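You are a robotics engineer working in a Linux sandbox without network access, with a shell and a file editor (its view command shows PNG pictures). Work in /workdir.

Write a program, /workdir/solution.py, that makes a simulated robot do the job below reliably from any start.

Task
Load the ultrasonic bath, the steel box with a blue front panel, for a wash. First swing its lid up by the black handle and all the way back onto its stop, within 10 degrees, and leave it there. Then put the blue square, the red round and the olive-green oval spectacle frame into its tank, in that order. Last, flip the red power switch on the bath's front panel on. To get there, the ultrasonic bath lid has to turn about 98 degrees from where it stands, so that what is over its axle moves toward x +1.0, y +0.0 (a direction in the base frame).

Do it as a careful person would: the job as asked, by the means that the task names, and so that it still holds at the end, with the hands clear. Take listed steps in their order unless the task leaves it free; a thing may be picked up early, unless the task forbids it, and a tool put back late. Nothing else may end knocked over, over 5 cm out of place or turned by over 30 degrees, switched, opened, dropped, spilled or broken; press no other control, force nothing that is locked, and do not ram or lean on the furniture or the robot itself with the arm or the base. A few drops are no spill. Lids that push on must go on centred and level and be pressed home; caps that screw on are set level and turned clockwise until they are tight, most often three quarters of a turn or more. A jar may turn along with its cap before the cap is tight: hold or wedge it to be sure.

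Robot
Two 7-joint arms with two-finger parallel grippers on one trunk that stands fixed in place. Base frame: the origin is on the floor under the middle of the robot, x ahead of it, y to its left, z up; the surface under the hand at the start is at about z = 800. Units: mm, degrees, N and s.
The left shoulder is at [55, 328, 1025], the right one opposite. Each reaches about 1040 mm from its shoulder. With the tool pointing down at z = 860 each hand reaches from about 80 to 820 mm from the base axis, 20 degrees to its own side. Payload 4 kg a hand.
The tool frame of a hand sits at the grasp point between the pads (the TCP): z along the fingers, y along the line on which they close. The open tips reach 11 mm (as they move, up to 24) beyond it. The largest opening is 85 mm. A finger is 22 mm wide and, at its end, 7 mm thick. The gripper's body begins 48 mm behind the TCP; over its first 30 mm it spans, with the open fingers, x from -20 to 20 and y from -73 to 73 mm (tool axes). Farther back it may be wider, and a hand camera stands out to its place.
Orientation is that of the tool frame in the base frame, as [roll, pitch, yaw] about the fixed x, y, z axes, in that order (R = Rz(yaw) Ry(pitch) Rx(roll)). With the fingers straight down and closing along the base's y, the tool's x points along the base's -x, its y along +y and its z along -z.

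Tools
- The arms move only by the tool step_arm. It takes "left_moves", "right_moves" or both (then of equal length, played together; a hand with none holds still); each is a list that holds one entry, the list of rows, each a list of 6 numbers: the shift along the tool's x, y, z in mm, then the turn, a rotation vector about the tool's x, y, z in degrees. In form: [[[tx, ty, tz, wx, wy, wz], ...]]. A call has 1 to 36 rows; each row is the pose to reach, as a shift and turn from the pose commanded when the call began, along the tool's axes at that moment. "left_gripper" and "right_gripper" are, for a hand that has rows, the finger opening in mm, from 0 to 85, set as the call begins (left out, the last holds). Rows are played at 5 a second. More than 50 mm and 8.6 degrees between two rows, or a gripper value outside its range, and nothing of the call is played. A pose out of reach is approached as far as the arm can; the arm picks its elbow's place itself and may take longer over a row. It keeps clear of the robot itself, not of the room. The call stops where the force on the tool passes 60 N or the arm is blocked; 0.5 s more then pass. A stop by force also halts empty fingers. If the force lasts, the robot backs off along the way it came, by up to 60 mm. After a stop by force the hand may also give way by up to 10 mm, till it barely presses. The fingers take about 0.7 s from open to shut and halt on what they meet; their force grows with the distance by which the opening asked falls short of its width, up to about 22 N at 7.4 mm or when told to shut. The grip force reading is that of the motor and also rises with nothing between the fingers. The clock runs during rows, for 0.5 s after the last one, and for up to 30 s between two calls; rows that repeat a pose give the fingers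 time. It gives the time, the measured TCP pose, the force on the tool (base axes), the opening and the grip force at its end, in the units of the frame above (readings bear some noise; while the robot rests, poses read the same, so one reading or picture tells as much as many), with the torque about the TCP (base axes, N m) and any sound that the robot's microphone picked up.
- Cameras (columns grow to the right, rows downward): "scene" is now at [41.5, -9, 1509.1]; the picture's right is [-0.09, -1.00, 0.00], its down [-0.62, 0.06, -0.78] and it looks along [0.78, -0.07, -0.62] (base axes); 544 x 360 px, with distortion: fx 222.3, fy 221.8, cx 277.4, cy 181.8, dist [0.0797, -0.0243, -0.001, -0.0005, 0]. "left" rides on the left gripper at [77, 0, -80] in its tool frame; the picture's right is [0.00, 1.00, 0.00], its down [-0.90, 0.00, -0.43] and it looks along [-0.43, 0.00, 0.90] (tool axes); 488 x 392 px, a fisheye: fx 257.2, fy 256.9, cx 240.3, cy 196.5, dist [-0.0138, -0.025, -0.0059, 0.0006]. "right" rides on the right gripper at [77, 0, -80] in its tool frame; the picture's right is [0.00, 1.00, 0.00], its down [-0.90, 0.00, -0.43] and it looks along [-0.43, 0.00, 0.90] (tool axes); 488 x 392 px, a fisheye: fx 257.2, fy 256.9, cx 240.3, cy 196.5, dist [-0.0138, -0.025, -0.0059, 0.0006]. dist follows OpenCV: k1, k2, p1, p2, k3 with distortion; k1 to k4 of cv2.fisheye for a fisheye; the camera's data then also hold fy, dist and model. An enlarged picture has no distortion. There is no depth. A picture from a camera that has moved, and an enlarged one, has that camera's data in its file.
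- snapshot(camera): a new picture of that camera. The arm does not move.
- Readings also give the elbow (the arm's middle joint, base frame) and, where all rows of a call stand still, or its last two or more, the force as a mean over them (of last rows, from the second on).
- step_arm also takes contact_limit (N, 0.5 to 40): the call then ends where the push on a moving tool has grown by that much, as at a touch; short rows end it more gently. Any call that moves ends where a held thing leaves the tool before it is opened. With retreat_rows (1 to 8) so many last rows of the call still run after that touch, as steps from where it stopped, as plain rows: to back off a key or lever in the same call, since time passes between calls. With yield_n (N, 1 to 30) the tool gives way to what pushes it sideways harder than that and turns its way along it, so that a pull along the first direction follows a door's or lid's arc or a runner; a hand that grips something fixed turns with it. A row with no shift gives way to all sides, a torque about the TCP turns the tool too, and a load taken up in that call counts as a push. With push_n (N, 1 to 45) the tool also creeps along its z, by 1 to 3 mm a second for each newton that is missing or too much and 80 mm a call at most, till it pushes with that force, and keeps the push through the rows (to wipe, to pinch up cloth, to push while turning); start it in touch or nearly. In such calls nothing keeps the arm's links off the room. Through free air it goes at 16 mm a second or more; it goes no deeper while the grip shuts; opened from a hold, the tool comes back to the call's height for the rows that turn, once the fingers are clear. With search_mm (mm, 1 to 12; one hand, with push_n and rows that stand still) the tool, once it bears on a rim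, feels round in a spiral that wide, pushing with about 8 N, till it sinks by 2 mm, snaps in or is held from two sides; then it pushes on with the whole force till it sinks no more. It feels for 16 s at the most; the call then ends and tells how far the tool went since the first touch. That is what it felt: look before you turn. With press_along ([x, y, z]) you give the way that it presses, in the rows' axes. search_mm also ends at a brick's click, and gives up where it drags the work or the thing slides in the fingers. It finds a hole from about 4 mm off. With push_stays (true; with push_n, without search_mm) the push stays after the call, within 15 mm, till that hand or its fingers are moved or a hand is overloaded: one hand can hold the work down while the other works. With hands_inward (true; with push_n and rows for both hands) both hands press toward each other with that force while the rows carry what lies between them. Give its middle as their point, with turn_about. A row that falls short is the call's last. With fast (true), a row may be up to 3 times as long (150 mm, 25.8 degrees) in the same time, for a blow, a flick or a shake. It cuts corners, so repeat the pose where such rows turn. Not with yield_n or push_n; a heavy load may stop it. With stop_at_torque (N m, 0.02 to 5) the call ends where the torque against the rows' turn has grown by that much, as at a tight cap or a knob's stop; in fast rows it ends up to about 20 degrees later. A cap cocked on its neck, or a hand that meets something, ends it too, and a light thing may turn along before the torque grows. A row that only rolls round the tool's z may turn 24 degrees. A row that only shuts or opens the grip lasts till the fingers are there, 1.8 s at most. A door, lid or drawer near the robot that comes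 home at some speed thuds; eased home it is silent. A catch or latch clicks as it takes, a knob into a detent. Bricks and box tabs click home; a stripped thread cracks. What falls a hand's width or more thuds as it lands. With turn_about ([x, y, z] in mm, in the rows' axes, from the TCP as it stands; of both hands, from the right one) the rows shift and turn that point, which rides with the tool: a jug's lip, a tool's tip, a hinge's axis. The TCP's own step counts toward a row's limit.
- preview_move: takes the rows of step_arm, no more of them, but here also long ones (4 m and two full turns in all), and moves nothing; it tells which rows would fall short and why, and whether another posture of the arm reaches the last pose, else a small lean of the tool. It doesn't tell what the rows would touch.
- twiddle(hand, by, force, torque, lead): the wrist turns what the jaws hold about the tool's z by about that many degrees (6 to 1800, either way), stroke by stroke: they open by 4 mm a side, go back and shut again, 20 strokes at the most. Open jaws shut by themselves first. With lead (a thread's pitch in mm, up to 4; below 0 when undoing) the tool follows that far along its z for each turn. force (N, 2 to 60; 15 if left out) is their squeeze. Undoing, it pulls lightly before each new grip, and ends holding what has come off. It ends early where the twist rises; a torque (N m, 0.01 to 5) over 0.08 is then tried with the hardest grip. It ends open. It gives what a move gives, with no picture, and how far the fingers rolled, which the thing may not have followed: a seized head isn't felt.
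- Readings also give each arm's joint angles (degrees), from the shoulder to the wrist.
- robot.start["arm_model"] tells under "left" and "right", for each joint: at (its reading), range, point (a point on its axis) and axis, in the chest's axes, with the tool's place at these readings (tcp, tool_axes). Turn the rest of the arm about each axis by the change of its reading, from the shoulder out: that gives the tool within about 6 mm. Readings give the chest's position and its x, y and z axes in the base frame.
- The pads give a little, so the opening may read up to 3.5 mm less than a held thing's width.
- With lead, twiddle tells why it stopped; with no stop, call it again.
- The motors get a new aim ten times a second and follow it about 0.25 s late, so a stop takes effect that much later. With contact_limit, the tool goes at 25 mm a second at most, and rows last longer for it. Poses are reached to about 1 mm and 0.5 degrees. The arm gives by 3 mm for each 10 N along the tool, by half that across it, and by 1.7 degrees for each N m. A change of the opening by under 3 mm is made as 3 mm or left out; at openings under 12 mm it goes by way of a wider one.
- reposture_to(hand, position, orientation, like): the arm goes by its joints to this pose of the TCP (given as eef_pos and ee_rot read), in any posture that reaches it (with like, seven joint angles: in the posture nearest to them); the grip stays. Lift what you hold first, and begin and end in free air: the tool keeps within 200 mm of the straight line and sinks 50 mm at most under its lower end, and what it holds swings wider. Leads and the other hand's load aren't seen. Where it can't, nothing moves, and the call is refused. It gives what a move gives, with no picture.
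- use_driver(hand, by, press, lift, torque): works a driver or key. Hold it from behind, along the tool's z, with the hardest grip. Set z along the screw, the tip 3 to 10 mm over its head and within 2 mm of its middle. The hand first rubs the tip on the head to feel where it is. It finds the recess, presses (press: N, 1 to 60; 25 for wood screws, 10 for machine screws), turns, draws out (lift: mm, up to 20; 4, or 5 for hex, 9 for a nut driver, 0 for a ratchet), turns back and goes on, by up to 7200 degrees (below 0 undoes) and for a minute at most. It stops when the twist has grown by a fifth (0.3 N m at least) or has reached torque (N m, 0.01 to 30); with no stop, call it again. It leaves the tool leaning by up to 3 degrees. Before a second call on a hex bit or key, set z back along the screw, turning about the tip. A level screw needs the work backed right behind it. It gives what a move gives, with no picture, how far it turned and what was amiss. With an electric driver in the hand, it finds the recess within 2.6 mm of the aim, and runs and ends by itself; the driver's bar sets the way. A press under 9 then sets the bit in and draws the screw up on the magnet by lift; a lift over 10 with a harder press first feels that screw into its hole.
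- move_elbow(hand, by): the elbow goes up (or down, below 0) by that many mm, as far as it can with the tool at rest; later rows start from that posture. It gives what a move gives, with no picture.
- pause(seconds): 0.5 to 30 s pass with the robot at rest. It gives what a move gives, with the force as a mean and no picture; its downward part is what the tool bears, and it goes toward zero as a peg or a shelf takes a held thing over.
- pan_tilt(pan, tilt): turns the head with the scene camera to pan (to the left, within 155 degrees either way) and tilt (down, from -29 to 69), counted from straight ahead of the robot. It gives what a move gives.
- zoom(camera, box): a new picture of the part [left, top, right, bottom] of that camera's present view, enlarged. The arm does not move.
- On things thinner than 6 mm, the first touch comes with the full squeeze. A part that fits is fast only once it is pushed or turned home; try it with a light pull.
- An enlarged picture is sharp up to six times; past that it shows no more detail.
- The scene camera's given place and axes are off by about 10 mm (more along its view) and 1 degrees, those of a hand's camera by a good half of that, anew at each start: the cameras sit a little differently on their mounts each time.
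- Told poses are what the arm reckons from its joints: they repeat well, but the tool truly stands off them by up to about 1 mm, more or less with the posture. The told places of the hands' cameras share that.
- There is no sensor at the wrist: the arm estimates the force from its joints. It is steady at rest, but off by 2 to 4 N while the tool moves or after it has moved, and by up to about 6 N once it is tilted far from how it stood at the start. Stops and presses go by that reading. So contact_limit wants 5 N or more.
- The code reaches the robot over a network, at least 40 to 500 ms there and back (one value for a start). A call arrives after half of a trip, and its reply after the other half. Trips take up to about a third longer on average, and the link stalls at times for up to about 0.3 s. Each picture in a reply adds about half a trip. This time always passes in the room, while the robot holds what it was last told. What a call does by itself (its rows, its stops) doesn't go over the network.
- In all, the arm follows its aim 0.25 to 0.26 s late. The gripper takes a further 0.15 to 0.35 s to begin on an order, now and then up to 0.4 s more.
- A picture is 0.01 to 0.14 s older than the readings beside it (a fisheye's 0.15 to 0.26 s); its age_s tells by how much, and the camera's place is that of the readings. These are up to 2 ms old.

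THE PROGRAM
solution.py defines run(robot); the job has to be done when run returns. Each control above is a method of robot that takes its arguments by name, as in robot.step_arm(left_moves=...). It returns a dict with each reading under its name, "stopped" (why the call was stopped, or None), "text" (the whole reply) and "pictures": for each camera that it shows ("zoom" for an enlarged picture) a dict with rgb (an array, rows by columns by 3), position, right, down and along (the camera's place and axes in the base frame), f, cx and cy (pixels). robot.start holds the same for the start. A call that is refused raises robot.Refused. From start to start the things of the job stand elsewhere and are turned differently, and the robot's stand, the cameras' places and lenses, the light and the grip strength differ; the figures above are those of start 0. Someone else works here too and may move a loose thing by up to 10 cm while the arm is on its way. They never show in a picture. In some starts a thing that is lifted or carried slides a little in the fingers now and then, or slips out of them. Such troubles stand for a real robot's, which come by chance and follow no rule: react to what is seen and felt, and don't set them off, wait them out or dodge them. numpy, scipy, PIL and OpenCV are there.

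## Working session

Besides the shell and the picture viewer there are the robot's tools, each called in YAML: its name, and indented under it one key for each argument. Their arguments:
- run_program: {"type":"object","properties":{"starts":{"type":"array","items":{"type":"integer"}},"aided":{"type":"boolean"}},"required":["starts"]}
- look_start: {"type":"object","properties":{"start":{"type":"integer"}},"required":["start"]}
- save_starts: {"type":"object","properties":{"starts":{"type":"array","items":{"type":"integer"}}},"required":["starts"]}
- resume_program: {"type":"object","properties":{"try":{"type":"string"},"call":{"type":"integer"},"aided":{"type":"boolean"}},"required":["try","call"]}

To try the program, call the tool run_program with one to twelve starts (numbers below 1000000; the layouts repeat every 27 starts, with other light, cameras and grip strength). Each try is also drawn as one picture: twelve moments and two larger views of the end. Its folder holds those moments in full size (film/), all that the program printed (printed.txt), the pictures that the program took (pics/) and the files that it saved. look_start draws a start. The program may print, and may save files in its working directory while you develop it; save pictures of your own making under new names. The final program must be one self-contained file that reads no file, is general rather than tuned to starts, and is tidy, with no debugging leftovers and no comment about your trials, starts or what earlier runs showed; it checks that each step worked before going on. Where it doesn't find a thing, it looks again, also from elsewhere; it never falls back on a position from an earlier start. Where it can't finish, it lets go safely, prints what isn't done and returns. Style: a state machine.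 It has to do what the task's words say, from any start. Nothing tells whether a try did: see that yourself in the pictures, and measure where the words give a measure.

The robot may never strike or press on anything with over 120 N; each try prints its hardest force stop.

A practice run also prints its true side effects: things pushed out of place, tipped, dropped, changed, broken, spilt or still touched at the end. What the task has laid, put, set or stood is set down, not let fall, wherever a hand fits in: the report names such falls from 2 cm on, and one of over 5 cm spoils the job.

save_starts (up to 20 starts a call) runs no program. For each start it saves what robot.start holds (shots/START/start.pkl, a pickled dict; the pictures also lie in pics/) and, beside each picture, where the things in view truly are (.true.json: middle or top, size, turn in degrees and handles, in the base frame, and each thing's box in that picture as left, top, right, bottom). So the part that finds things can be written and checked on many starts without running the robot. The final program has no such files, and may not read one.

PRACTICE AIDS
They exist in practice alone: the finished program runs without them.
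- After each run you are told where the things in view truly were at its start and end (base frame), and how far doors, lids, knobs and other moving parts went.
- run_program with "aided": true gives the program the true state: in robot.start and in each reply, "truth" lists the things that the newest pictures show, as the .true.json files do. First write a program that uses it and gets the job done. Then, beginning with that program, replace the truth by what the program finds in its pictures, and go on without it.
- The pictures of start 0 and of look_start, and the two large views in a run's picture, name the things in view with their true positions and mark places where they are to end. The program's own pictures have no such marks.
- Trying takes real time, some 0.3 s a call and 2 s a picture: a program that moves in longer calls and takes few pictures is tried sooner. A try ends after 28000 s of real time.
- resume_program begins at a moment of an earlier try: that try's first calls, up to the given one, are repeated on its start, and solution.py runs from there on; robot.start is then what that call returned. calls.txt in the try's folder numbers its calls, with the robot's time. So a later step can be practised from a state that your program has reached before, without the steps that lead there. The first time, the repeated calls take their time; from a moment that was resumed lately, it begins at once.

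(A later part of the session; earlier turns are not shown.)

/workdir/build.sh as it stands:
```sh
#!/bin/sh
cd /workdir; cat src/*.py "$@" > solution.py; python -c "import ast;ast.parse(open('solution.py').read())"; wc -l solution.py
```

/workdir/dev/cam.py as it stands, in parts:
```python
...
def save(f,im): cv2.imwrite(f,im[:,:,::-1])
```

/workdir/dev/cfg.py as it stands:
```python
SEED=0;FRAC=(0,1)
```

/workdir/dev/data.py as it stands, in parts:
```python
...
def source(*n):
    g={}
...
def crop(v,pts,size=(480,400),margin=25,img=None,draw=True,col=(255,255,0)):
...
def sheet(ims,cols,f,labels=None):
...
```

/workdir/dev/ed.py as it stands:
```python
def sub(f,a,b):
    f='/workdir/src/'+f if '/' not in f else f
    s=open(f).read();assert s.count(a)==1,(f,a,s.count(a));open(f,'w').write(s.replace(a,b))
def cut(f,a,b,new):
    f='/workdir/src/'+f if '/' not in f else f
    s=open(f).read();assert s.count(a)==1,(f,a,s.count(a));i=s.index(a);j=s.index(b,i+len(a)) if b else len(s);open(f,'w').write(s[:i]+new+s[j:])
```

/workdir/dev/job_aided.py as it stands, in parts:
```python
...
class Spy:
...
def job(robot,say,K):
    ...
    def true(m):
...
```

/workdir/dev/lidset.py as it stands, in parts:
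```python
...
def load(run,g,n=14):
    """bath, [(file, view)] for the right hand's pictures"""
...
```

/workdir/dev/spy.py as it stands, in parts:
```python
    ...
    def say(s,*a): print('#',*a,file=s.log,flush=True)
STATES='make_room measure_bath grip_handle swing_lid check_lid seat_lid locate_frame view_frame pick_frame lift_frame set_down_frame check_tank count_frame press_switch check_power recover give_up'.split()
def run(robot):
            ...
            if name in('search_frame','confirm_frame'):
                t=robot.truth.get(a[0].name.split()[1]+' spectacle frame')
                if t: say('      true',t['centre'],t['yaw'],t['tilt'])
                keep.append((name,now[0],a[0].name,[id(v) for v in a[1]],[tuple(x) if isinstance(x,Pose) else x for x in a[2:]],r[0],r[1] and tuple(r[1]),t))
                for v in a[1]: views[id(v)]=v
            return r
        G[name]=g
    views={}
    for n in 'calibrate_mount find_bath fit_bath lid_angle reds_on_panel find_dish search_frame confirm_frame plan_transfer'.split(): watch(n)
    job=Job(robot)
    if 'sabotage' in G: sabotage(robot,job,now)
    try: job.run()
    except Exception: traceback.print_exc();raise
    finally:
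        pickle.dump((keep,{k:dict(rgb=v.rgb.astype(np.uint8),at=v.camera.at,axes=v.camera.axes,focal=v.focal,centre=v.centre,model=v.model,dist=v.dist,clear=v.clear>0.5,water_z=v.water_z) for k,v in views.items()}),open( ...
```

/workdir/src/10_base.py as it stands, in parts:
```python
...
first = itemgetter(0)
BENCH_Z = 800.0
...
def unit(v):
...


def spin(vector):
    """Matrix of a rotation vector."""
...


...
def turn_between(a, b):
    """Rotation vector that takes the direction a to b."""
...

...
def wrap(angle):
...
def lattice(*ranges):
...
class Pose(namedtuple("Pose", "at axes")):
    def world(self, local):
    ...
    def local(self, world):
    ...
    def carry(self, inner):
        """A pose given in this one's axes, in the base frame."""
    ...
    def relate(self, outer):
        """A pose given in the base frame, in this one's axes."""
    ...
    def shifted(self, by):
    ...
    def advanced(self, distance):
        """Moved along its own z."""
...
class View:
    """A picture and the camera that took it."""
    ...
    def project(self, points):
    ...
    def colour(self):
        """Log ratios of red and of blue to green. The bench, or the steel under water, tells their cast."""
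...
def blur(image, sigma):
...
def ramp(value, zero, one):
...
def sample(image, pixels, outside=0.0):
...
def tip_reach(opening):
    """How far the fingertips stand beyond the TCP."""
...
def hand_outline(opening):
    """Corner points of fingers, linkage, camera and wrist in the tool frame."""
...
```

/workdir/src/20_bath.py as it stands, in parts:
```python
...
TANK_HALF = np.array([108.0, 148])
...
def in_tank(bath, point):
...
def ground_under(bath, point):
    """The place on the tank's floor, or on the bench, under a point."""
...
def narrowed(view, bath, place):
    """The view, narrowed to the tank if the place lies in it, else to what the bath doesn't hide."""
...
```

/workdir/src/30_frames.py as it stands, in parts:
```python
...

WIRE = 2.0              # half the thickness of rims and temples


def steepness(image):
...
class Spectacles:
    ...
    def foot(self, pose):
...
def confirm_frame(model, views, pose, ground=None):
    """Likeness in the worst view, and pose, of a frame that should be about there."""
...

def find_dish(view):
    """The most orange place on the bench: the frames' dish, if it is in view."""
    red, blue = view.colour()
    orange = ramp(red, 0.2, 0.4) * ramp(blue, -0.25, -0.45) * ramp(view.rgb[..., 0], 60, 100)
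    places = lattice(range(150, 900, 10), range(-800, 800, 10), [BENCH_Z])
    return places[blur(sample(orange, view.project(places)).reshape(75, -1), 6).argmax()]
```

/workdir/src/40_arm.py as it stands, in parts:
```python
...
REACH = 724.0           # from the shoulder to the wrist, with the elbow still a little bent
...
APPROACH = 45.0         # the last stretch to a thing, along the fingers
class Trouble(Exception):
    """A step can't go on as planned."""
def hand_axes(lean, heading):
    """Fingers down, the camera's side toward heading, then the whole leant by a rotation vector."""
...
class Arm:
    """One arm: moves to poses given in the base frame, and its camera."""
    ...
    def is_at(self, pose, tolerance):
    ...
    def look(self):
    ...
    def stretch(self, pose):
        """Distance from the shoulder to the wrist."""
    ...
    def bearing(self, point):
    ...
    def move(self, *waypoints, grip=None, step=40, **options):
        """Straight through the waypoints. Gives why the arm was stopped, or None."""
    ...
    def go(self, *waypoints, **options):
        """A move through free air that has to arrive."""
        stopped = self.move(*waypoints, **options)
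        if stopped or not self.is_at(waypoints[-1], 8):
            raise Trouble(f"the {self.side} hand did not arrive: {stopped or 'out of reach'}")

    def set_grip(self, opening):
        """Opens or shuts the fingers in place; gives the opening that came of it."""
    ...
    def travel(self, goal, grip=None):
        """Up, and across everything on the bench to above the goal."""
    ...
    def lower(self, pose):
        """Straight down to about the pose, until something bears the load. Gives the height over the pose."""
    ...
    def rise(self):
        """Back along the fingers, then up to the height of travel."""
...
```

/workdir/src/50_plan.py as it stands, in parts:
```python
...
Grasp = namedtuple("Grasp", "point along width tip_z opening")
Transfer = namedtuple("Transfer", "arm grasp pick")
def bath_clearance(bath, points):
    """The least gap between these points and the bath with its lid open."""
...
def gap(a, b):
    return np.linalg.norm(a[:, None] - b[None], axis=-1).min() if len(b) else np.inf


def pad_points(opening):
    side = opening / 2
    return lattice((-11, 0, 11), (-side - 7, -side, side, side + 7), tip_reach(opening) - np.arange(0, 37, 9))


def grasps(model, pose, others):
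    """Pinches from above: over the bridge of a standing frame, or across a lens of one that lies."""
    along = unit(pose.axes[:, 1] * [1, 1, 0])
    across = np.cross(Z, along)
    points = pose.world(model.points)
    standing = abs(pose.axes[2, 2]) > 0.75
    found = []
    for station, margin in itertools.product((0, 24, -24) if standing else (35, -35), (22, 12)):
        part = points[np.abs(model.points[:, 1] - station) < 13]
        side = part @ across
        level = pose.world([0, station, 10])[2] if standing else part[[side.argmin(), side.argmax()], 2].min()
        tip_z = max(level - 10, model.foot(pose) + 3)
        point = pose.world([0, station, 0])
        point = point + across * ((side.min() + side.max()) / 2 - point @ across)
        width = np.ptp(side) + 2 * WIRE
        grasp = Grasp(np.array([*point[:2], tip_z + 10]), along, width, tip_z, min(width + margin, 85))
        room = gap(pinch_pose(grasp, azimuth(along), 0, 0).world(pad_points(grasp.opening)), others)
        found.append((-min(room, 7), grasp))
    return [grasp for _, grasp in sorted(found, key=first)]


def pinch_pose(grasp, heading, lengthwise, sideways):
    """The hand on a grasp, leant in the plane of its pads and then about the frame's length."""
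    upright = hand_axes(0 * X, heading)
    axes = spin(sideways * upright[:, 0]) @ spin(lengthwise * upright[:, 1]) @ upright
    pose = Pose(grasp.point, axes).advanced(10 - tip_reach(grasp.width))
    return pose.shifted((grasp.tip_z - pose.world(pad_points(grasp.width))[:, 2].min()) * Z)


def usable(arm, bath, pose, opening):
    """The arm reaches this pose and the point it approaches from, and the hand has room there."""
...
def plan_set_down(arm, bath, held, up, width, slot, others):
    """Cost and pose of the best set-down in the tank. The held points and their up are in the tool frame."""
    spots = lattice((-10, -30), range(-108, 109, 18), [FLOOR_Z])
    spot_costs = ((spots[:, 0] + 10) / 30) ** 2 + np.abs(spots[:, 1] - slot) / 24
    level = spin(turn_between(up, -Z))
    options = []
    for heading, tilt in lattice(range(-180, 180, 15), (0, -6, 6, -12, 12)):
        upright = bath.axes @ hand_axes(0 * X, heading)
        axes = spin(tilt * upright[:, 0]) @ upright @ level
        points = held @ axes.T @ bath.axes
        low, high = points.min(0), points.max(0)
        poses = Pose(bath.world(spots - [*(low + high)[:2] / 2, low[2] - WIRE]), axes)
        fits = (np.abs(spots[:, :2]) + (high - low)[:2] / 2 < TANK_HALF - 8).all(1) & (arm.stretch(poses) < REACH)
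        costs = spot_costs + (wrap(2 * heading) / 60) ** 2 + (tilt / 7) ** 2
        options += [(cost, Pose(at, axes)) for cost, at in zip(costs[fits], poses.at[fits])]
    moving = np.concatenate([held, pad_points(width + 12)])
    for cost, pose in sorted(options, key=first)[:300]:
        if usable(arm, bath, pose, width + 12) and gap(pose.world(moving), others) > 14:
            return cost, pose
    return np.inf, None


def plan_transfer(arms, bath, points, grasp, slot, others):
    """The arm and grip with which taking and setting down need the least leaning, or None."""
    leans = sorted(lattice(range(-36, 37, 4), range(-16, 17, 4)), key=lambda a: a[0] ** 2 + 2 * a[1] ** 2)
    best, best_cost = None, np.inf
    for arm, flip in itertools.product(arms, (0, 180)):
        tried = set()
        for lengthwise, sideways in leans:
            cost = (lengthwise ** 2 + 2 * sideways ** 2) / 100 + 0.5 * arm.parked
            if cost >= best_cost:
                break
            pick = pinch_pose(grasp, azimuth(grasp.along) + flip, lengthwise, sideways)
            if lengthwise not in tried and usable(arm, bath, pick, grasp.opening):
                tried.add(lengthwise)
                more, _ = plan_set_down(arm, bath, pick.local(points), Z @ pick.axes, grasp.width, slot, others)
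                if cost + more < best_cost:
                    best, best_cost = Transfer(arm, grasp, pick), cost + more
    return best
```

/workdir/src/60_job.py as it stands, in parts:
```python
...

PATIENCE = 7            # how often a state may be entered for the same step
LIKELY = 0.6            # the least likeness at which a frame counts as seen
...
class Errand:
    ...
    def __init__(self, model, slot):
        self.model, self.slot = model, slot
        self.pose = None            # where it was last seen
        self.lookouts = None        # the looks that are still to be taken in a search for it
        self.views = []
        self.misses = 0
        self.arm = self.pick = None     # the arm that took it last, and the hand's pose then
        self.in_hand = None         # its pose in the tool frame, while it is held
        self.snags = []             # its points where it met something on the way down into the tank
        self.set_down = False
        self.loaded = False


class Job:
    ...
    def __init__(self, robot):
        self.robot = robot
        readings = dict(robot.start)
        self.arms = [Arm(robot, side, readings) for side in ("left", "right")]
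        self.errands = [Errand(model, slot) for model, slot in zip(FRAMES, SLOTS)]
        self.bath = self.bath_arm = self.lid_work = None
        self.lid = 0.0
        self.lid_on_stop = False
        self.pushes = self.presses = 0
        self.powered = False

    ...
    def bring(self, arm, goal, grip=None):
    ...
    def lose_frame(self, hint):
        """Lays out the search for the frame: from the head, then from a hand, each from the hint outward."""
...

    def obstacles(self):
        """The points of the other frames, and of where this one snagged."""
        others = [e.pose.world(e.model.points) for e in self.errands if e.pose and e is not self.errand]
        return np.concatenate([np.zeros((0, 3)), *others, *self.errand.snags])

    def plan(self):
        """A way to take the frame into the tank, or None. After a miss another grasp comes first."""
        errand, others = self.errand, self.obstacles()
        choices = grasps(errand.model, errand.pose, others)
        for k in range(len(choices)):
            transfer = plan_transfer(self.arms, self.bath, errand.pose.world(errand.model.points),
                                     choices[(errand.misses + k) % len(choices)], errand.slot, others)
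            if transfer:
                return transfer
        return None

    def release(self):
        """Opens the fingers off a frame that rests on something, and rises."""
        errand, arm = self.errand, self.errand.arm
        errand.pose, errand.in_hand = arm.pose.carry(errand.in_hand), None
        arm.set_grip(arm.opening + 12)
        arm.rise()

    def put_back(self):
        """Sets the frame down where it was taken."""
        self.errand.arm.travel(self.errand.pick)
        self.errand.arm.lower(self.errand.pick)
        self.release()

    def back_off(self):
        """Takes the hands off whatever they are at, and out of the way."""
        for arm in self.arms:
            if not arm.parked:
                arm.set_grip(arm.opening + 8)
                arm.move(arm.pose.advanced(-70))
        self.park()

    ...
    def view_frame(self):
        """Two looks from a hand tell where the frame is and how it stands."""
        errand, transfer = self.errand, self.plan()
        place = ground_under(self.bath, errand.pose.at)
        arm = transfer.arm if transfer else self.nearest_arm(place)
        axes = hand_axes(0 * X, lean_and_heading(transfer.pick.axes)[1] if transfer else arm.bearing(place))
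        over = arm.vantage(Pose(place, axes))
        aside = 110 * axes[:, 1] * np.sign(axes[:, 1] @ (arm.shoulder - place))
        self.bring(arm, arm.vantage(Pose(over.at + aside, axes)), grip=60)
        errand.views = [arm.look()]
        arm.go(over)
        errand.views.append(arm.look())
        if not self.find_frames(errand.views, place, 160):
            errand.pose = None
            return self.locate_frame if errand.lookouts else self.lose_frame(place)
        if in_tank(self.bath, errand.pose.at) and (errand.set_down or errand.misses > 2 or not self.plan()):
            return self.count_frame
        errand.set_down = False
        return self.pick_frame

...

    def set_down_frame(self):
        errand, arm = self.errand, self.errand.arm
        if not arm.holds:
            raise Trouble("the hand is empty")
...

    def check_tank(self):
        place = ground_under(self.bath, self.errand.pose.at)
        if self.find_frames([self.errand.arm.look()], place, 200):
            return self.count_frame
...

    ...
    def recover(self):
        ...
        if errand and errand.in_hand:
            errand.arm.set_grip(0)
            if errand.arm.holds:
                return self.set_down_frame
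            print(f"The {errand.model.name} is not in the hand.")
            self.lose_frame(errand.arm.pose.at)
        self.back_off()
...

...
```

View /workdir/pics/end4.png

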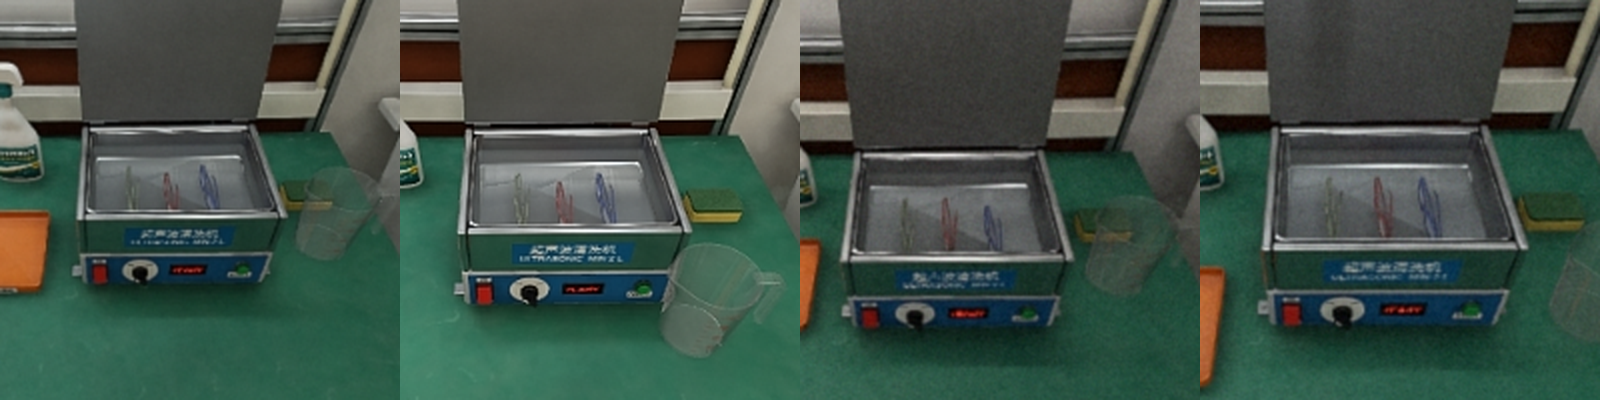

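```bash
cd /workdir && python - <<'E'
import json,glob
f=glob.glob('shots/3/pics/*scene*.true.json')[0]
d=json.load(open(f))
d=d if isinstance(d,list) else d.get('things',d)
for t in d:
    if 'dish' in t['name'] or 'frame' in t['name']: print(t)
E
cat dev/data.py; ls runs | tr '\n' ' '; ls runs/014_start12/pics | grep png | tr '\n' ' '; grep -n -E "=====|TROUBLE|plan_tr|search_frame blue" runs/014_start12/log.txt | cut -c1-160 | head -60
```

```text
{'name': 'square spectacle frame', 'centre': [334.0, 280.0, 825.0], 'size': [137.0, 13.0, 43.0], 'yaw': -90.0, 'tilt': 0, 'foot_top_z': [804.0, 847.0], 'box': [164, 280, 216, 296]}
{'name': 'round spectacle frame', 'centre': [394.0, 280.0, 827.0], 'size': [137.0, 13.0, 47.0], 'yaw': -90.0, 'tilt': 0, 'foot_top_z': [804.0, 851.0], 'box': [173, 260, 222, 274]}
{'name': 'oval spectacle frame', 'centre': [455.0, 280.0, 824.0], 'size': [137.0, 13.0, 40.0], 'yaw': -90.0, 'tilt': 1, 'foot_top_z': [804.0, 844.0], 'box': [182, 242, 228, 255]}
{'name': 'unwashed dish', 'centre': [368.0, 280.0, 811.0], 'size': [170.0, 200.0, 22.0], 'yaw': -90.0, 'tilt': 0, 'foot_top_z': [800.0, 822.0], 'box': [148, 243, 234, 323]}
import pickle,glob,sys,numpy as np,cv2
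from PIL import Image,ImageDraw
np.set_printoptions(precision=2,suppress=True,linewidth=200)
def source(*n):
    g={}
    exec('\n'.join(open(f).read() for k in n for f in sorted(glob.glob('/workdir/src/%s*'%k))),g);return g
def views(run,g):
    out={}
    for tag,p,truth in pickle.load(open(run+'/views.pkl','rb')):
        v=g['View'](dict(rgb=p['rgb'],f=p['focal'][0],fy=p['focal'][1],cx=p['centre'][0],cy=p['centre'][1],model=p['model'],dist=p['dist']),g['Pose'](p['at'],p['axes']))
        v.truth=truth;out[tag]=v
    return out
RUNS=['/workdir/runs/009_start0']+['/workdir/runs/010_start%d'%i for i in range(1,8)]+['/workdir/runs/011_start%d'%i for i in range(8,18)]
def true_pose(v,name,g):
    t=v.truth[name+' spectacle frame'];return g['Pose'](np.array(t['centre']),g['spin']((t['yaw']+90)*g['Z']))
def crop(v,pts,size=(480,400),margin=25,img=None,draw=True,col=(255,255,0)):
    uv=v.project(pts);lo=uv.min(0)-margin;hi=uv.max(0)+margin
    s=min(size[0]/(hi[0]-lo[0]),size[1]/(hi[1]-lo[1]));c=(lo+hi)/2
    M=np.array([[s,0,size[0]/2-s*c[0]],[0,s,size[1]/2-s*c[1]]])
    im=v.rgb if img is None else (np.dstack([img]*3)*255 if img.ndim==2 else img)
    im=cv2.warpAffine(np.clip(im,0,255).astype(np.uint8),M,size,flags=cv2.INTER_CUBIC)
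    if draw:
        for p in uv@M[:,:2].T+M[:,2]: cv2.circle(im,(int(round(p[0])),int(round(p[1]))),1,col,-1)
    return im
def sheet(ims,cols,f,labels=None):
    h=max(i.shape[0] for i in ims);w=max(i.shape[1] for i in ims)
    W=Image.new('RGB',(w*cols,h*((len(ims)+cols-1)//cols)))
    for k,i in enumerate(ims):
        if i.ndim==2:i=np.dstack([i]*3)*255
        W.paste(Image.fromarray(np.clip(i,0,255).astype(np.uint8)),((k%cols)*w,(k//cols)*h))
        if labels:ImageDraw.Draw(W).text(((k%cols)*w+3,(k//cols)*h+3),labels[k],fill=(255,0,255))
    W.save(f)
def hide_fingers(v,tag,g):
    k=tag.split()[0]
    o={'side':48,'over':48,'hover':48,'held':24,'held2':24,'tank':36}.get(k)
    if o is None:return
    M=g['NOMINAL_MOUNT'];ax=v.camera.axes@M.axes.T;T=g['Pose'](v.camera.at-ax@M.at,ax)
    for b in g['finger_blocks'](o+1): v.hide(T.world(b))
SHORT=lambda m:m.name.split()[1]
def err(p,t,g):
    return np.r_[t.local(p.at),g['spin_of'](t.axes.T@p.axes)]
def show(v,m,pose,size=(250,330),img=None):
    return crop(v,pose.world(m.points),size,12,img=img)
003_start0 004_start0 005_start0 006_start1 006_start10 006_start5 007_start0 008_start0 009_start0 010_start1 010_start2 010_start3 010_start4 010_start5 010_start6 010_start7 010_start8 011_start10 011_start11 011_start12 011_start13 011_start14 011_start15 011_start16 011_start17 011_start8 011_start9 012_start18 013_start19 013_start20 013_start21 013_start22 013_start23 013_start24 013_start25 013_start26 014_start12 014_start23 014_start3 014_start7 015_start27 015_start30 015_start32 015_start34 015_start38 015_start39 015_start43 015_start50 016_start10042 016_start1028 016_start2029 016_start3031 016_start4033 016_start5035 016_start54 016_start6036 016_start7037 016_start77 016_start8040 016_start9041 000_left.png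 000_right.png 000_scene.png 006_scene.png 012_right.png 024_right.png 032_right.png 036_scene.png 038_zoom.png 043_right.png 046_right.png 054_right.png 062_right.png 073_zoom.png 078_right.png 081_right.png 088_right.png 099_right.png 102_right.png 109_right.png 119_right.png 122_right.png 129_right.png 139_right.png 142_right.png 148_right.png 159_right.png 162_right.png 168_right.png 178_right.png 181_right.png 187_right.png 1:# ===== make_room square
6:# ===== measure_bath square
15:# ===== grip_handle square
19:# ===== swing_lid square
23:# ===== check_lid square
27:# ===== seat_lid square
32:# ===== check_lid square
36:# ===== locate_frame square
44:# search_frame blue square frame 0.9309169 [296.  120.  825.5] y[  0 100  -4] z[  0   4 100]
50:# ===== view_frame square
51:# plan_transfer  right w25 o47 pick [302.2 120.  849.4] [ 0. -0.  0. 90.]
57:# search_frame blue square frame 0.9028241 [305.6 131.3 825.5] y[  0 100   3] z[  0  -3 100]
63:# ===== pick_frame square
64:# plan_transfer  right w25 o47 pick [311.8 131.3 848.8] [ 0. -0.  0. 90.]
74:# ===== lift_frame square
79:# ===== set_down_frame square
83:# TROUBLE practice drop
84:# ===== recover square
89:# ===== locate_frame square
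92:# search_frame blue square frame 0.80413437 [390.3   9.6 808.6] y[97 24 -8] z[-25  97  -3]
98:# ===== view_frame square
99:# plan_transfer  right w43 o65 pick [356.5   1.  827.2] [ 0.  -0.   0.  14.1]
105:# search_frame blue square frame 0.8312408 [407.5  17.  806.8] y[97 23  3] z[-21  95 -21]
111:# ===== pick_frame square
112:# plan_transfer  right w42 o54 pick [440.9  24.2 828. ] [ 0.9 -3.9  0.  13. ]
121:# TROUBLE the fingers met something beside the blue square frame
122:# ===== recover square
126:# ===== view_frame square
127:# plan_transfer  right w42 o64 pick [373.6   8.6 827.3] [ 0. -0.  0. 13.]
133:# search_frame blue square frame 0.82101053 [406.9  17.4 807. ] y[98 22  2] z[-21  96 -17]
139:# ===== pick_frame square
140:# plan_transfer  right w43 o55 pick [440.3  24.4 828. ] [ 0.9 -3.9  0.  12.5]
149:# TROUBLE the fingers met something beside the blue square frame
150:# ===== recover square
154:# ===== view_frame square
155:# plan_transfer  right w43 o65 pick [372.9   9.4 827.2] [ 0.  -0.   0.  12.5]
161:# search_frame blue square frame 0.8352931 [407.6  17.6 805.1] y[97 22  0] z[-22  95 -24]
167:# ===== pick_frame square
168:# plan_transfer  right w42 o64 pick [373.7   9.1 827.3] [ 0. -0.  0. 13.]
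177:# TROUBLE the fingers met something beside the blue square frame
178:# ===== recover square
182:# ===== view_frame square
183:# plan_transfer  right w42 o54 pick [373.7   9.1 827.3] [ 0. -0.  0. 13.]
189:# search_frame blue square frame 0.8227227 [407.8  17.  806.8] y[98 22  3] z[-21  96 -21]
195:# ===== pick_frame square
196:# plan_transfer  right w42 o54 pick [373.8   8.9 827.3] [ 0.  -0.   0.  12.5]
205:# TROUBLE the fingers met something beside the blue square frame
206:# ===== recover square
210:# ===== view_frame square
211:# plan_transfer  right w42 o64 pick [441.3  23.8 828. ] [ 0.9 -3.9  0.  12.5]
217:# search_frame blue square frame 0.82563424 [407.3  16.9 806.6] y[98 22  2] z[-20  95 -24]
223:# ===== pick_frame square
224:# plan_transfer  right w42 o64 pick [440.8  23.6 828. ] [ 0.9 -3.9  0.  12.5]
233:# TROUBLE the fingers met something beside the blue square frame
234:# ===== recover square
238:# ===== view_frame square
239:# plan_transfer  right w42 o54 pick [440.8  23.6 828. ] [ 0.9 -3.9  0.  12.5]
245:# search_frame blue square frame 0.8287659 [406.6  17.2 805.9] y[97 23  2] z[-22  95 -21]
251:# ===== pick_frame square
252:# plan_transfer  right w42 o54 pick [440.   24.5 828. ] [ 0.9 -3.9  0.  13.2]
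```

```bash
cd /workdir && python - <<'E'
from PIL import Image
fs=['runs/014_start12/pics/078_right.png','runs/014_start12/pics/081_right.png','runs/014_start12/pics/088_right.png']
W=Image.new('RGB',(3*610,490))
for i,f in enumerate(fs): W.paste(Image.open(f).convert('RGB').resize((610,490),Image.LANCZOS),(i*610,0))
W.save('pics/rim.png')
E
sed -n 111,122p runs/014_start12/log.txt | cut -c1-200;  sed -n 168,177p runs/014_start12/log.txt | cut -c1-200
```

```text
# ===== pick_frame square
# plan_transfer  right w42 o54 pick [440.9  24.2 828. ] [ 0.9 -3.9  0.  13. ]
65 preview_move ['every row is in reach']
66 step_arm right 139.3 [437.9, 24.0, 1065.0] F [-0.5, -1.2, -0.2] w 54.7 q [ 22.  32. -41.  68.  24.  85. -47.] elb 1385 []
67 step_arm right 147.8 [437.9, 23.1, 872.6] F [0.1, -1.6, -1.0] w 54.7 q [ 23.  41. -36.  90.  31.  56. -56.] elb 1345 []
69 snapshot ['taken']
# confirm_frame blue square frame 0.8288314 [407.6  17.1 806.5] y[98 22  1] z[-21  95 -24]
#       true [408.0, 15.0, 807.0] -167.0 90
70 step_arm right 150.4 [437.9, 23.8, 873.0] F [-0.4, -1.0, -1.1] w 54.7 q [ 23.  41. -36.  90.  31.  56. -56.] elb 1345 []
71 step_arm right 152.9 [440.4, 24.8, 841.1] F [-0.8, -1.2, 1.5] w 54.7 q [ 23.  44. -35.  91.  34.  52. -58.] elb 1330 ["stopped in row 2 (right hand): the force on the tool changed by as much as was
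# TROUBLE the fingers met something beside the blue square frame
# ===== recover square
# plan_transfer  right w42 o64 pick [373.7   9.1 827.3] [ 0. -0.  0. 13.]
99 preview_move ['every row is in reach']
100 step_arm right 212.5 [373.1, 9.3, 1064.9] F [0.5, 0.0, -0.7] w 64.0 q [ 22.  26. -40.  76.  16.  84. -48.] elb 1405 []
101 step_arm right 221.0 [374.0, 8.2, 872.4] F [0.5, -1.3, -1.8] w 64.0 q [ 25.  36. -34.  97.  24.  54. -56.] elb 1365 []
103 snapshot ['taken']
# confirm_frame blue square frame 0.8188971 [407.7  17.3 805.9] y[97 22  0] z[-22  96 -17]
#       true [408.0, 15.0, 807.0] -167.0 90
104 step_arm right 223.7 [374.0, 8.2, 872.4] F [0.4, -1.1, -1.8] w 64.0 q [ 25.  36. -34.  97.  24.  54. -56.] elb 1365 []
105 step_arm right 226.3 [373.6, 9.2, 839.6] F [-0.4, -1.9, 0.7] w 64.3 q [ 26.  40. -33.  99.  27.  49. -58.] elb 1351 ["stopped in row 2 (right hand): the force on the tool changed by as much as was
# TROUBLE the fingers met something beside the blue square frame
```

View /workdir/pics/rim.png

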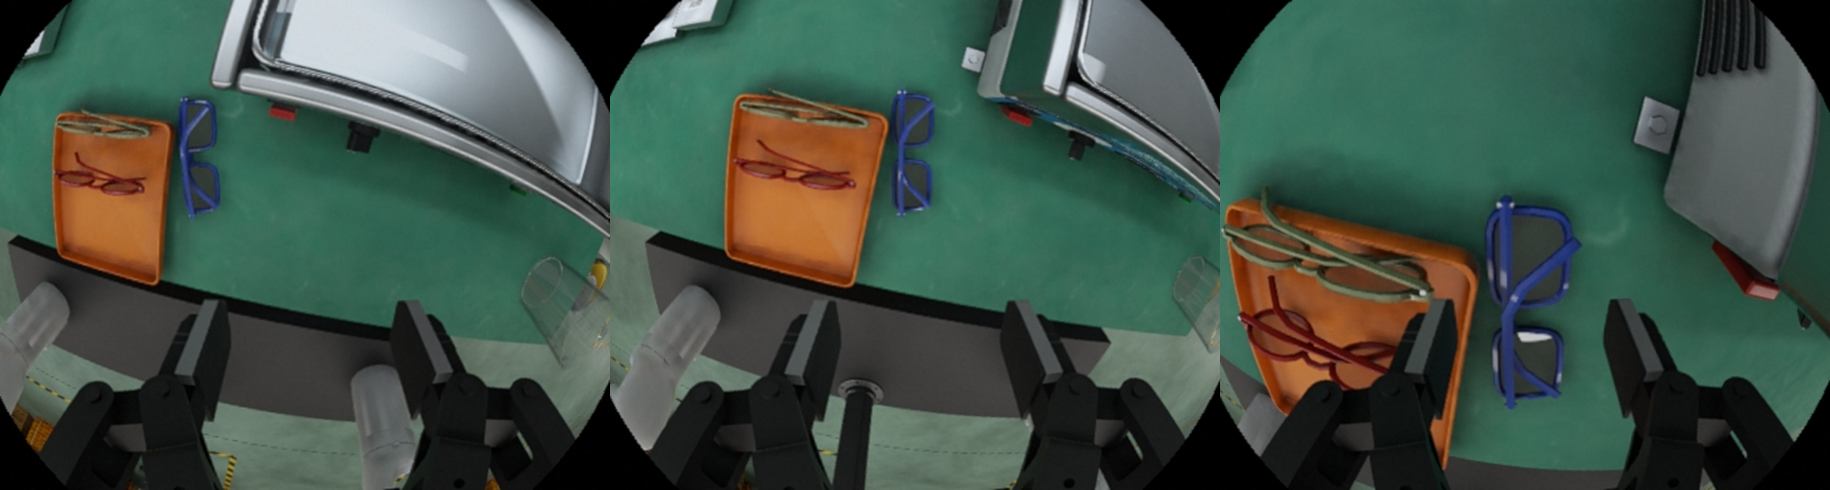

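```bash
cd /workdir && cp -r src dev/src_v2 && cd dev && python - <<'E'
from ed import *
# arm: one correction after a press
sub('40_arm.py','''        """A move through free air that has to arrive."""
        stopped = self.move(*waypoints, **options)
''','''        """A move through free air that has to arrive. One that begins pressed on something lands a little off."""
        stopped = self.move(*waypoints, **options)
        if not stopped and not self.is_at(waypoints[-1], 8):
            stopped = self.move(waypoints[-1], **options)
''')
# dish
cut('30_frames.py','def find_dish(view):',None,'''def orange_at(view, places):
    red, blue = view.colour()
    orange = ramp(red, 0.2, 0.4) * ramp(blue, -0.25, -0.45) * ramp(view.rgb[..., 0], 60, 100)
    return sample(orange, view.project(places))


def find_dish(view):
    """The most orange place on the bench: the frames' dish, if it is in view."""
    places = lattice(range(150, 900, 10), range(-800, 800, 10), [BENCH_Z])
    return places[blur(orange_at(view, places.reshape(75, -1, 3)), 6).argmax()]


def dish_rim(view, middle):
    """Points along the top of the dish's wall, if a view from above shows the dish near middle."""
    steps = np.arange(-200, 201, 2)
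    places = lattice(middle[0] + steps, middle[1] + steps, [DISH_RIM_Z]).reshape(len(steps), -1, 3)
    blobs, _ = cv2.findContours(np.uint8(orange_at(view, places) > 0.5), cv2.RETR_EXTERNAL, cv2.CHAIN_APPROX_NONE)
    parts = [blob for blob in blobs if cv2.contourArea(blob) > 150]
    outline = np.zeros(places.shape[:2], np.uint8)
    if parts:
        cv2.polylines(outline, [cv2.convexHull(np.concatenate(parts))], True, 1)
    return places[outline > 0]
''')
sub('30_frames.py','''WIRE = 2.0              # half the thickness of rims and temples
''','''WIRE = 2.0              # half the thickness of rims and temples
DISH_RIM_Z = BENCH_Z + 21
''')
# planning
sub('50_plan.py','''def pad_points(opening):''','''def room_around(points, half):
    """How far the nearest of these points stays outside a level rectangle about their origin."""
    return (np.abs(points[..., :2]) - half).max(-1).min(-1, initial=np.inf)


def pad_points(opening):''')
sub('50_plan.py','''    return np.linalg.norm(a[:, None] - b[None], axis=-1).min() if len(b) else np.inf''','''    return np.linalg.norm(a[:, None] - b[None], axis=-1).min(initial=np.inf)''')
sub('50_plan.py','''    return lattice((-11, 0, 11), (-side - 7, -side, side, side + 7), tip_reach(opening) - np.arange(0, 37, 9))''',
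'''    return lattice((-11, 11), (-side - 7, side + 7), tip_reach(opening) - np.array([0, 36]))''')
cut('50_plan.py','def grasps(model, pose, others):','def pinch_pose','''def grasps(model, pose, others, failed):
    """Pinches from above across the frame, the roomiest first. Those like a failed one count as tighter."""
    along = unit(pose.axes[:, 1] * [1, 1, 0])
    across = np.cross(Z, along)
    points = pose.world(model.points)
    standing = abs(pose.axes[2, 2]) > 0.75
    found = []
    for station, margin in itertools.product((0, 24, -24) if standing else (35, -35, 0), (22, 12, 7)):
        part = points[np.abs(model.points[:, 1] - station) < 13]
        side = part @ across
        level = pose.world([0, station, 10])[2] if standing else part[[side.argmin(), side.argmax()], 2].min()
        tip_z = max(level - 10, model.foot(pose) + 3)
        point = pose.world([0, station, 0])
        point = point + across * ((side.min() + side.max()) / 2 - point @ across)
        width = np.ptp(side) + 2 * WIRE
        grasp = Grasp(np.array([*point[:2], tip_z + 10]), along, width, tip_z, min(width + margin, 85))
        beside = (others[others[:, 2] > tip_z - WIRE] - point) @ np.column_stack([along, across])
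        room = min(room_around(beside, (11, grasp.opening / 2 + 7)) - WIRE, margin / 2, 6)
        for old in failed:
            room -= 6 * np.exp(-(np.linalg.norm(old.point - grasp.point) + abs(old.opening - grasp.opening)) / 12)
        found.append((-room, grasp))
    return [grasp for tightness, grasp in sorted(found, key=first) if tightness < -1]


''')
cut('50_plan.py','''    level = spin(turn_between(up, -Z))''','def plan_transfer','''    level = spin(turn_between(up, -Z))
    others = bath.local(others)
    others = others[(np.abs(others[:, :2]) < TANK_HALF).all(1)][::2]
    options = []
    for heading, tilt in lattice(range(-180, 180, 15), (0, -6, 6, -12, 12)):
        upright = bath.axes @ hand_axes(0 * X, heading)
        axes = spin(tilt * upright[:, 0]) @ upright @ level
        points = np.concatenate([held, pad_points(width + 12)]) @ axes.T @ bath.axes
        low, high = points.min(0), points.max(0)
        half = (high - low)[:2] / 2
        poses = Pose(bath.world(spots - [*(low + high)[:2] / 2, points[:len(held), 2].min() - WIRE]), axes)
        fits = (np.abs(spots[:, :2]) + half < TANK_HALF - 8).all(1) & (arm.stretch(poses) < REACH)
        crowding = np.maximum(14 - room_around(others - spots[:, None], half), 0)
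        costs = spot_costs + crowding + (wrap(2 * heading) / 60) ** 2 + (tilt / 7) ** 2
        options += [(cost, Pose(at, axes)) for cost, at in zip(costs[fits], poses.at[fits])]
    return next((option for option in sorted(options, key=first) if usable(arm, bath, option[1], width + 12)),
                (np.inf, None))


''')
open('/workdir/src/50_plan.py','a').write('''

def plan_slide(arms, bath, spot, shift):
    """An arm, and the pose of its shut fingertips on the spot, from which it can go by shift; or None."""
    for lean, turn, arm in itertools.product((0, 15, 30, 40), (0, 45, -45, 90, -90), arms):
        axes = hand_axes(lean * unit(np.cross(Z, shift)), arm.bearing(spot) + turn)
        touch = Pose(spot, axes).advanced(-tip_reach(0))
        if usable(arm, bath, touch, 0) and usable(arm, bath, touch.shifted(shift), 0):
            return arm, touch
    return None
''')
# job
J='60_job.py'
sub(J,'PATIENCE = 7  ','PATIENCE = 8  ')
sub(J,'''        self.misses = 0
        self.arm = self.pick = None     # the arm that took it last, and the hand's pose then
''','''        self.failed = []            # the grasps that did not take it
        self.taken = None           # the arm, grasp and hand pose that took it last
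''')
sub(J,'''        self.bath = self.bath_arm = self.lid_work = None
''','''        self.bath = self.bath_arm = self.lid_work = None
        self.dish_rim = np.zeros((0, 3))
''')
cut(J,'    def obstacles(self):','    def back_off(self):','''    def obstacles(self):
        """The points of the dish's rim, of the other frames, and of where this one snagged."""
        others = [e.pose.world(e.model.points) for e in self.errands if e.pose and e is not self.errand]
        return np.concatenate([self.dish_rim, *others, *self.errand.snags])

    def plan(self, pose):
        """A way to take the frame from this pose into the tank, or None."""
        errand, others = self.errand, self.obstacles()
        transfers = (plan_transfer(self.arms, self.bath, pose.world(errand.model.points), grasp, errand.slot, others)
                     for grasp in grasps(errand.model, pose, others, errand.failed))
        return next(filter(None, transfers), None)

    def miss(self, grasp, how):
        self.errand.failed.append(grasp)
        return Trouble(f"{how} the {self.errand.model.name}")

    def release(self):
        """Opens the fingers off a frame that rests on something, and rises."""
        errand, arm = self.errand, self.errand.taken.arm
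        errand.pose, errand.in_hand = arm.pose.carry(errand.in_hand), None
        arm.set_grip(arm.opening + 12)
        arm.rise()

    def put_back(self):
        """Sets the frame down where it was taken."""
        arm, _, pick = self.errand.taken
        arm.travel(pick)
        arm.lower(pick)
        self.release()

''')
sub(J,'errand, transfer = self.errand, self.plan()\n        place =','errand, transfer = self.errand, self.plan(self.errand.pose)\n        place =')
cut(J,'        if in_tank(self.bath, errand.pose.at) and (errand.set_down','    def set_down_frame(self):','''        if not in_tank(self.bath, errand.pose.at):
            self.dish_rim = dish_rim(errand.views[-1], place)
        elif errand.set_down or errand.failed or not self.plan(errand.pose):
            return self.count_frame
        errand.set_down = False
        return self.pick_frame

    def pick_frame(self):
        errand, transfer = self.errand, self.plan(self.errand.pose)
        if not transfer:
            return self.slide_frame
        arm, grasp, pick = transfer
        self.bring(arm, pick.advanced(-APPROACH), grip=grasp.opening)
        if arm.move(pick.advanced(-APPROACH), contact_limit=12):
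            raise self.miss(grasp, "something is in the way above")

        place = ground_under(self.bath, errand.pose.at)
        views = [*errand.views, narrowed(arm.look(), self.bath, place)]
        likeness, pose = confirm_frame(errand.model, views, errand.pose, place[2])
        if likeness < LIKELY:
            print(f"The {errand.model.name} is no longer where it was seen.")
            return self.view_frame
        pick = pick.shifted((pose.world(errand.pose.local(grasp.point)) - grasp.point) * [1, 1, 0])

        arm.go(pick.advanced(-APPROACH))
        arm.move(pick, contact_limit=7)
        if not arm.is_at(pick, 7):
            raise self.miss(grasp, "the fingers met something beside")
        errand.taken, errand.in_hand = Transfer(arm, grasp, pick), transfer.pick.relate(errand.pose)
        arm.set_grip(0)
        if not arm.holds:
            raise self.miss(grasp, "the fingers shut beside")
        return self.lift_frame

    def slide_frame(self):
        """Shut fingertips, pressed lightly on a frame that can't be taken where it lies, slide it into the open."""
        errand, others = self.errand, self.obstacles()
        points, bridge = errand.pose.world(errand.model.points), errand.pose.world([0, 0, 8])
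        shifts = [length * spin(turn * Z) @ X for length, turn in lattice((25, 55), range(0, 360, 45))]
        for shift in sorted(shifts, key=lambda s: np.linalg.norm(s) - min(gap(points + s, others), 30)):
            slide = plan_slide(self.arms, self.bath, bridge, shift)
            if slide and gap(points + shift, others) > 2 * WIRE and self.plan(errand.pose.shifted(shift)):
                break
        else:
            raise Trouble(f"no hand can take the {errand.model.name} as it lies")
        arm, touch = slide
        self.bring(arm, touch, grip=0)
        arm.move(touch.shifted(50 * Z), touch.shifted(-8 * Z), contact_limit=7)
        pressed = arm.pose.shifted(-2 * Z)
        arm.move(pressed, pressed.shifted(shift), contact_limit=25)
        arm.rise()
        return self.view_frame

    def lift_frame(self):
        errand, (arm, grasp, _) = self.errand, self.errand.taken
        arm.rise()
        likeness, _ = confirm_frame(errand.model, [arm.look()], arm.pose.carry(errand.in_hand))
        if likeness < 0.45 and arm.holds:
            self.put_back()
            raise self.miss(grasp, "the hand's picture did not show")
        return self.set_down_frame

''')
sub(J,'''        errand, arm = self.errand, self.errand.arm
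        if not arm.holds:
            raise Trouble("the hand is empty")
        held, up = errand.in_hand.world(errand.model.points), Z @ errand.pick.axes''','''        errand, (arm, _, pick) = self.errand, self.errand.taken
        if not arm.holds:
            raise Trouble("the hand is empty")
        held, up = errand.in_hand.world(errand.model.points), Z @ pick.axes''')
sub(J,'self.errand.arm.look()','self.errand.taken.arm.look()')
sub(J,'''            errand.arm.set_grip(0)
            if errand.arm.holds:
                return self.set_down_frame
            print(f"The {errand.model.name} is not in the hand.")
            self.lose_frame(errand.arm.pose.at)''','''            arm = errand.taken.arm
            arm.set_grip(0)
            if arm.holds:
                return self.set_down_frame
            print(f"The {errand.model.name} is not in the hand.")
            self.lose_frame(arm.pose.at)''')
sub('/workdir/dev/spy.py','pick_frame lift_frame','pick_frame slide_frame lift_frame')
sub('/workdir/dev/spy.py','find_dish search','find_dish dish_rim search')
E
cd .. && grep -n "misses\|errand\.arm\|errand\.pick" src/*.py; ./build.sh dev/spy.py
cat > dev/t14.py <<'E'
import sys,time;sys.path.insert(0,'/workdir/dev')
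from data import *
g=source('1','2','3','4','5','6');globals().update({k:v for k,v in g.items() if not k.startswith('__') and k not in('views','sheet','crop')})
def load(run):
    keep,vs=pickle.load(open(run+'/seen.pkl','rb'));out={}
    for k,p in vs.items():
        v=View(dict(rgb=p['rgb'],f=p['focal'][0],fy=p['focal'][1],cx=p['centre'][0],cy=p['centre'][1],model=p['model'],dist=p['dist']),Pose(p['at'],p['axes']));v.clear=p['clear'].astype(np.float32);v.water_z=p['water_z'];out[k]=v
    return keep,out
if __name__=='__main__':
    ims=[];lab=[]
    for run in sorted(glob.glob('/workdir/runs/016*'))+['/workdir/runs/014_start12','/workdir/runs/014_start3','/workdir/runs/014_start23']:
        keep,vs=load(run);seen=[k for k in keep if k[0]=='search_frame' and k[1].startswith('view_frame') and k[2].split()[1]==k[1].split()[1] and vs[k[3][-1]].water_z is None]
        k=seen[len(ims)%len(seen)] if '016' in run else seen[-1];v=vs[k[3][-1]];rim=dish_rim(v,k[4][0])
        print(run.split('/')[-1],k[1],len(rim),rim.min(0)[:2] if len(rim) else '',np.ptp(rim,axis=0)[:2] if len(rim) else '')
        ims.append(crop(v,rim[::3] if len(rim) else k[4][0]+lattice((-99,99),(-99,99),[0]),(300,260)));lab.append(run.split('/')[-1])
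    sheet(ims,5,'/workdir/pics/rims.png',lab)
E
python dev/t14.py
```

```text
1462 solution.py
016_start10042 view_frame square 352 [384.28 144.3 ] [200. 170.]
016_start1028 view_frame round 352 [364.61 125.3 ] [200. 170.]
016_start2029 view_frame oval 348 [411.22   0.45] [198. 166.]
016_start3031 view_frame square 341 [365.41 253.05] [198. 168.]
016_start4033 view_frame round 350 [480.96 198.  ] [198. 170.]
016_start5035 view_frame oval 352 [271.03 145.  ] [198. 170.]
016_start54 view_frame square 352 [519.78 147.  ] [198. 168.]
016_start6036 view_frame round 350 [439.77  42.95] [198. 168.]
016_start7037 view_frame oval 351 [316.25 104.39] [198. 168.]
016_start77 view_frame square 352 [364.86  54.05] [200. 168.]
016_start8040 view_frame round 351 [439.61  50.2 ] [198. 168.]
016_start9041 view_frame oval 351 [364.72  51.55] [200. 168.]
014_start12 view_frame square 349 [241.35  48.89] [200. 168.]
014_start3 view_frame oval 351 [263.35 194.65] [200. 170.]Traceback (most recent call last):
  File "/workdir/dev/t14.py", line 13, in <module>
    k=seen[len(ims)%len(seen)] if '016' in run else seen[-1];v=vs[k[3][-1]];rim=dish_rim(v,k[4][0])
                                                    ~~~~^^^^
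IndexError: list index out of range
```

View /workdir/pics/rims.png

```text
The path /workdir/pics/rims.png does not exist. Please provide a valid path.
```

```bash
cd /workdir/dev && python - <<'E'
from ed import *
cut('30_frames.py','    blobs, _ = cv2.findContours','    return places[outline > 0]','''    orange = cv2.morphologyEx(np.uint8(orange_at(view, places) > 0.5), cv2.MORPH_CLOSE, np.ones((11, 11)))
    blobs, _ = cv2.findContours(orange, cv2.RETR_EXTERNAL, cv2.CHAIN_APPROX_NONE)
    outline = np.zeros_like(orange)
    if blobs:
        cv2.polylines(outline, [cv2.convexHull(max(blobs, key=cv2.contourArea))], True, 1)
''')
E
sed -i "s#,'/workdir/runs/014_start23'##" t14.py; python t14.py | awk '{print $(NF-1),$NF}' | tr '\n' ' '
cat > sab_low.py <<'E'
def sabotage(robot,job,now):
    rng=np.random.default_rng(int(robot.start['pictures']['scene']['f']*10)+SEED);done=set();orig=Arm.rise
    def rise(self):
        if now[0].startswith('lift_frame') and now[0] not in done:
            done.add(now[0]);h=rng.uniform(*HEIGHT);up=self.pose.shifted(max(h,55)*Z if ASIDE else h*Z)
            to=job.bath.at-up.at;to[2]=0;side=unit(to)*rng.uniform(0,ASIDE)
            while bath_clearance(job.bath,up.shifted(side).world(hand_outline(40)))<10 and np.linalg.norm(side)>1: side*=0.8
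            self.move(up,up.shifted(side));self.set_grip(self.opening+14);self.set_grip(0)
            print('practice drop',now[0].split()[1],'height',round(h),'aside',side.round())
        return orig(self)
    Arm.rise=rise
E
echo 'SEED=1;HEIGHT=(25,110);ASIDE=0' > cfg.py; cd ..; ./build.sh dev/spy.py dev/sab_low.py dev/cfg.py
```

```text
[200. 170.] [200. 170.] [198. 166.] [198. 168.] [198. 170.] [198. 170.] [198. 168.] [198. 168.] [198. 168.] [200. 168.] [198. 168.] [200. 168.] [200. 168.] [200. 170.] 1474 solution.py
```

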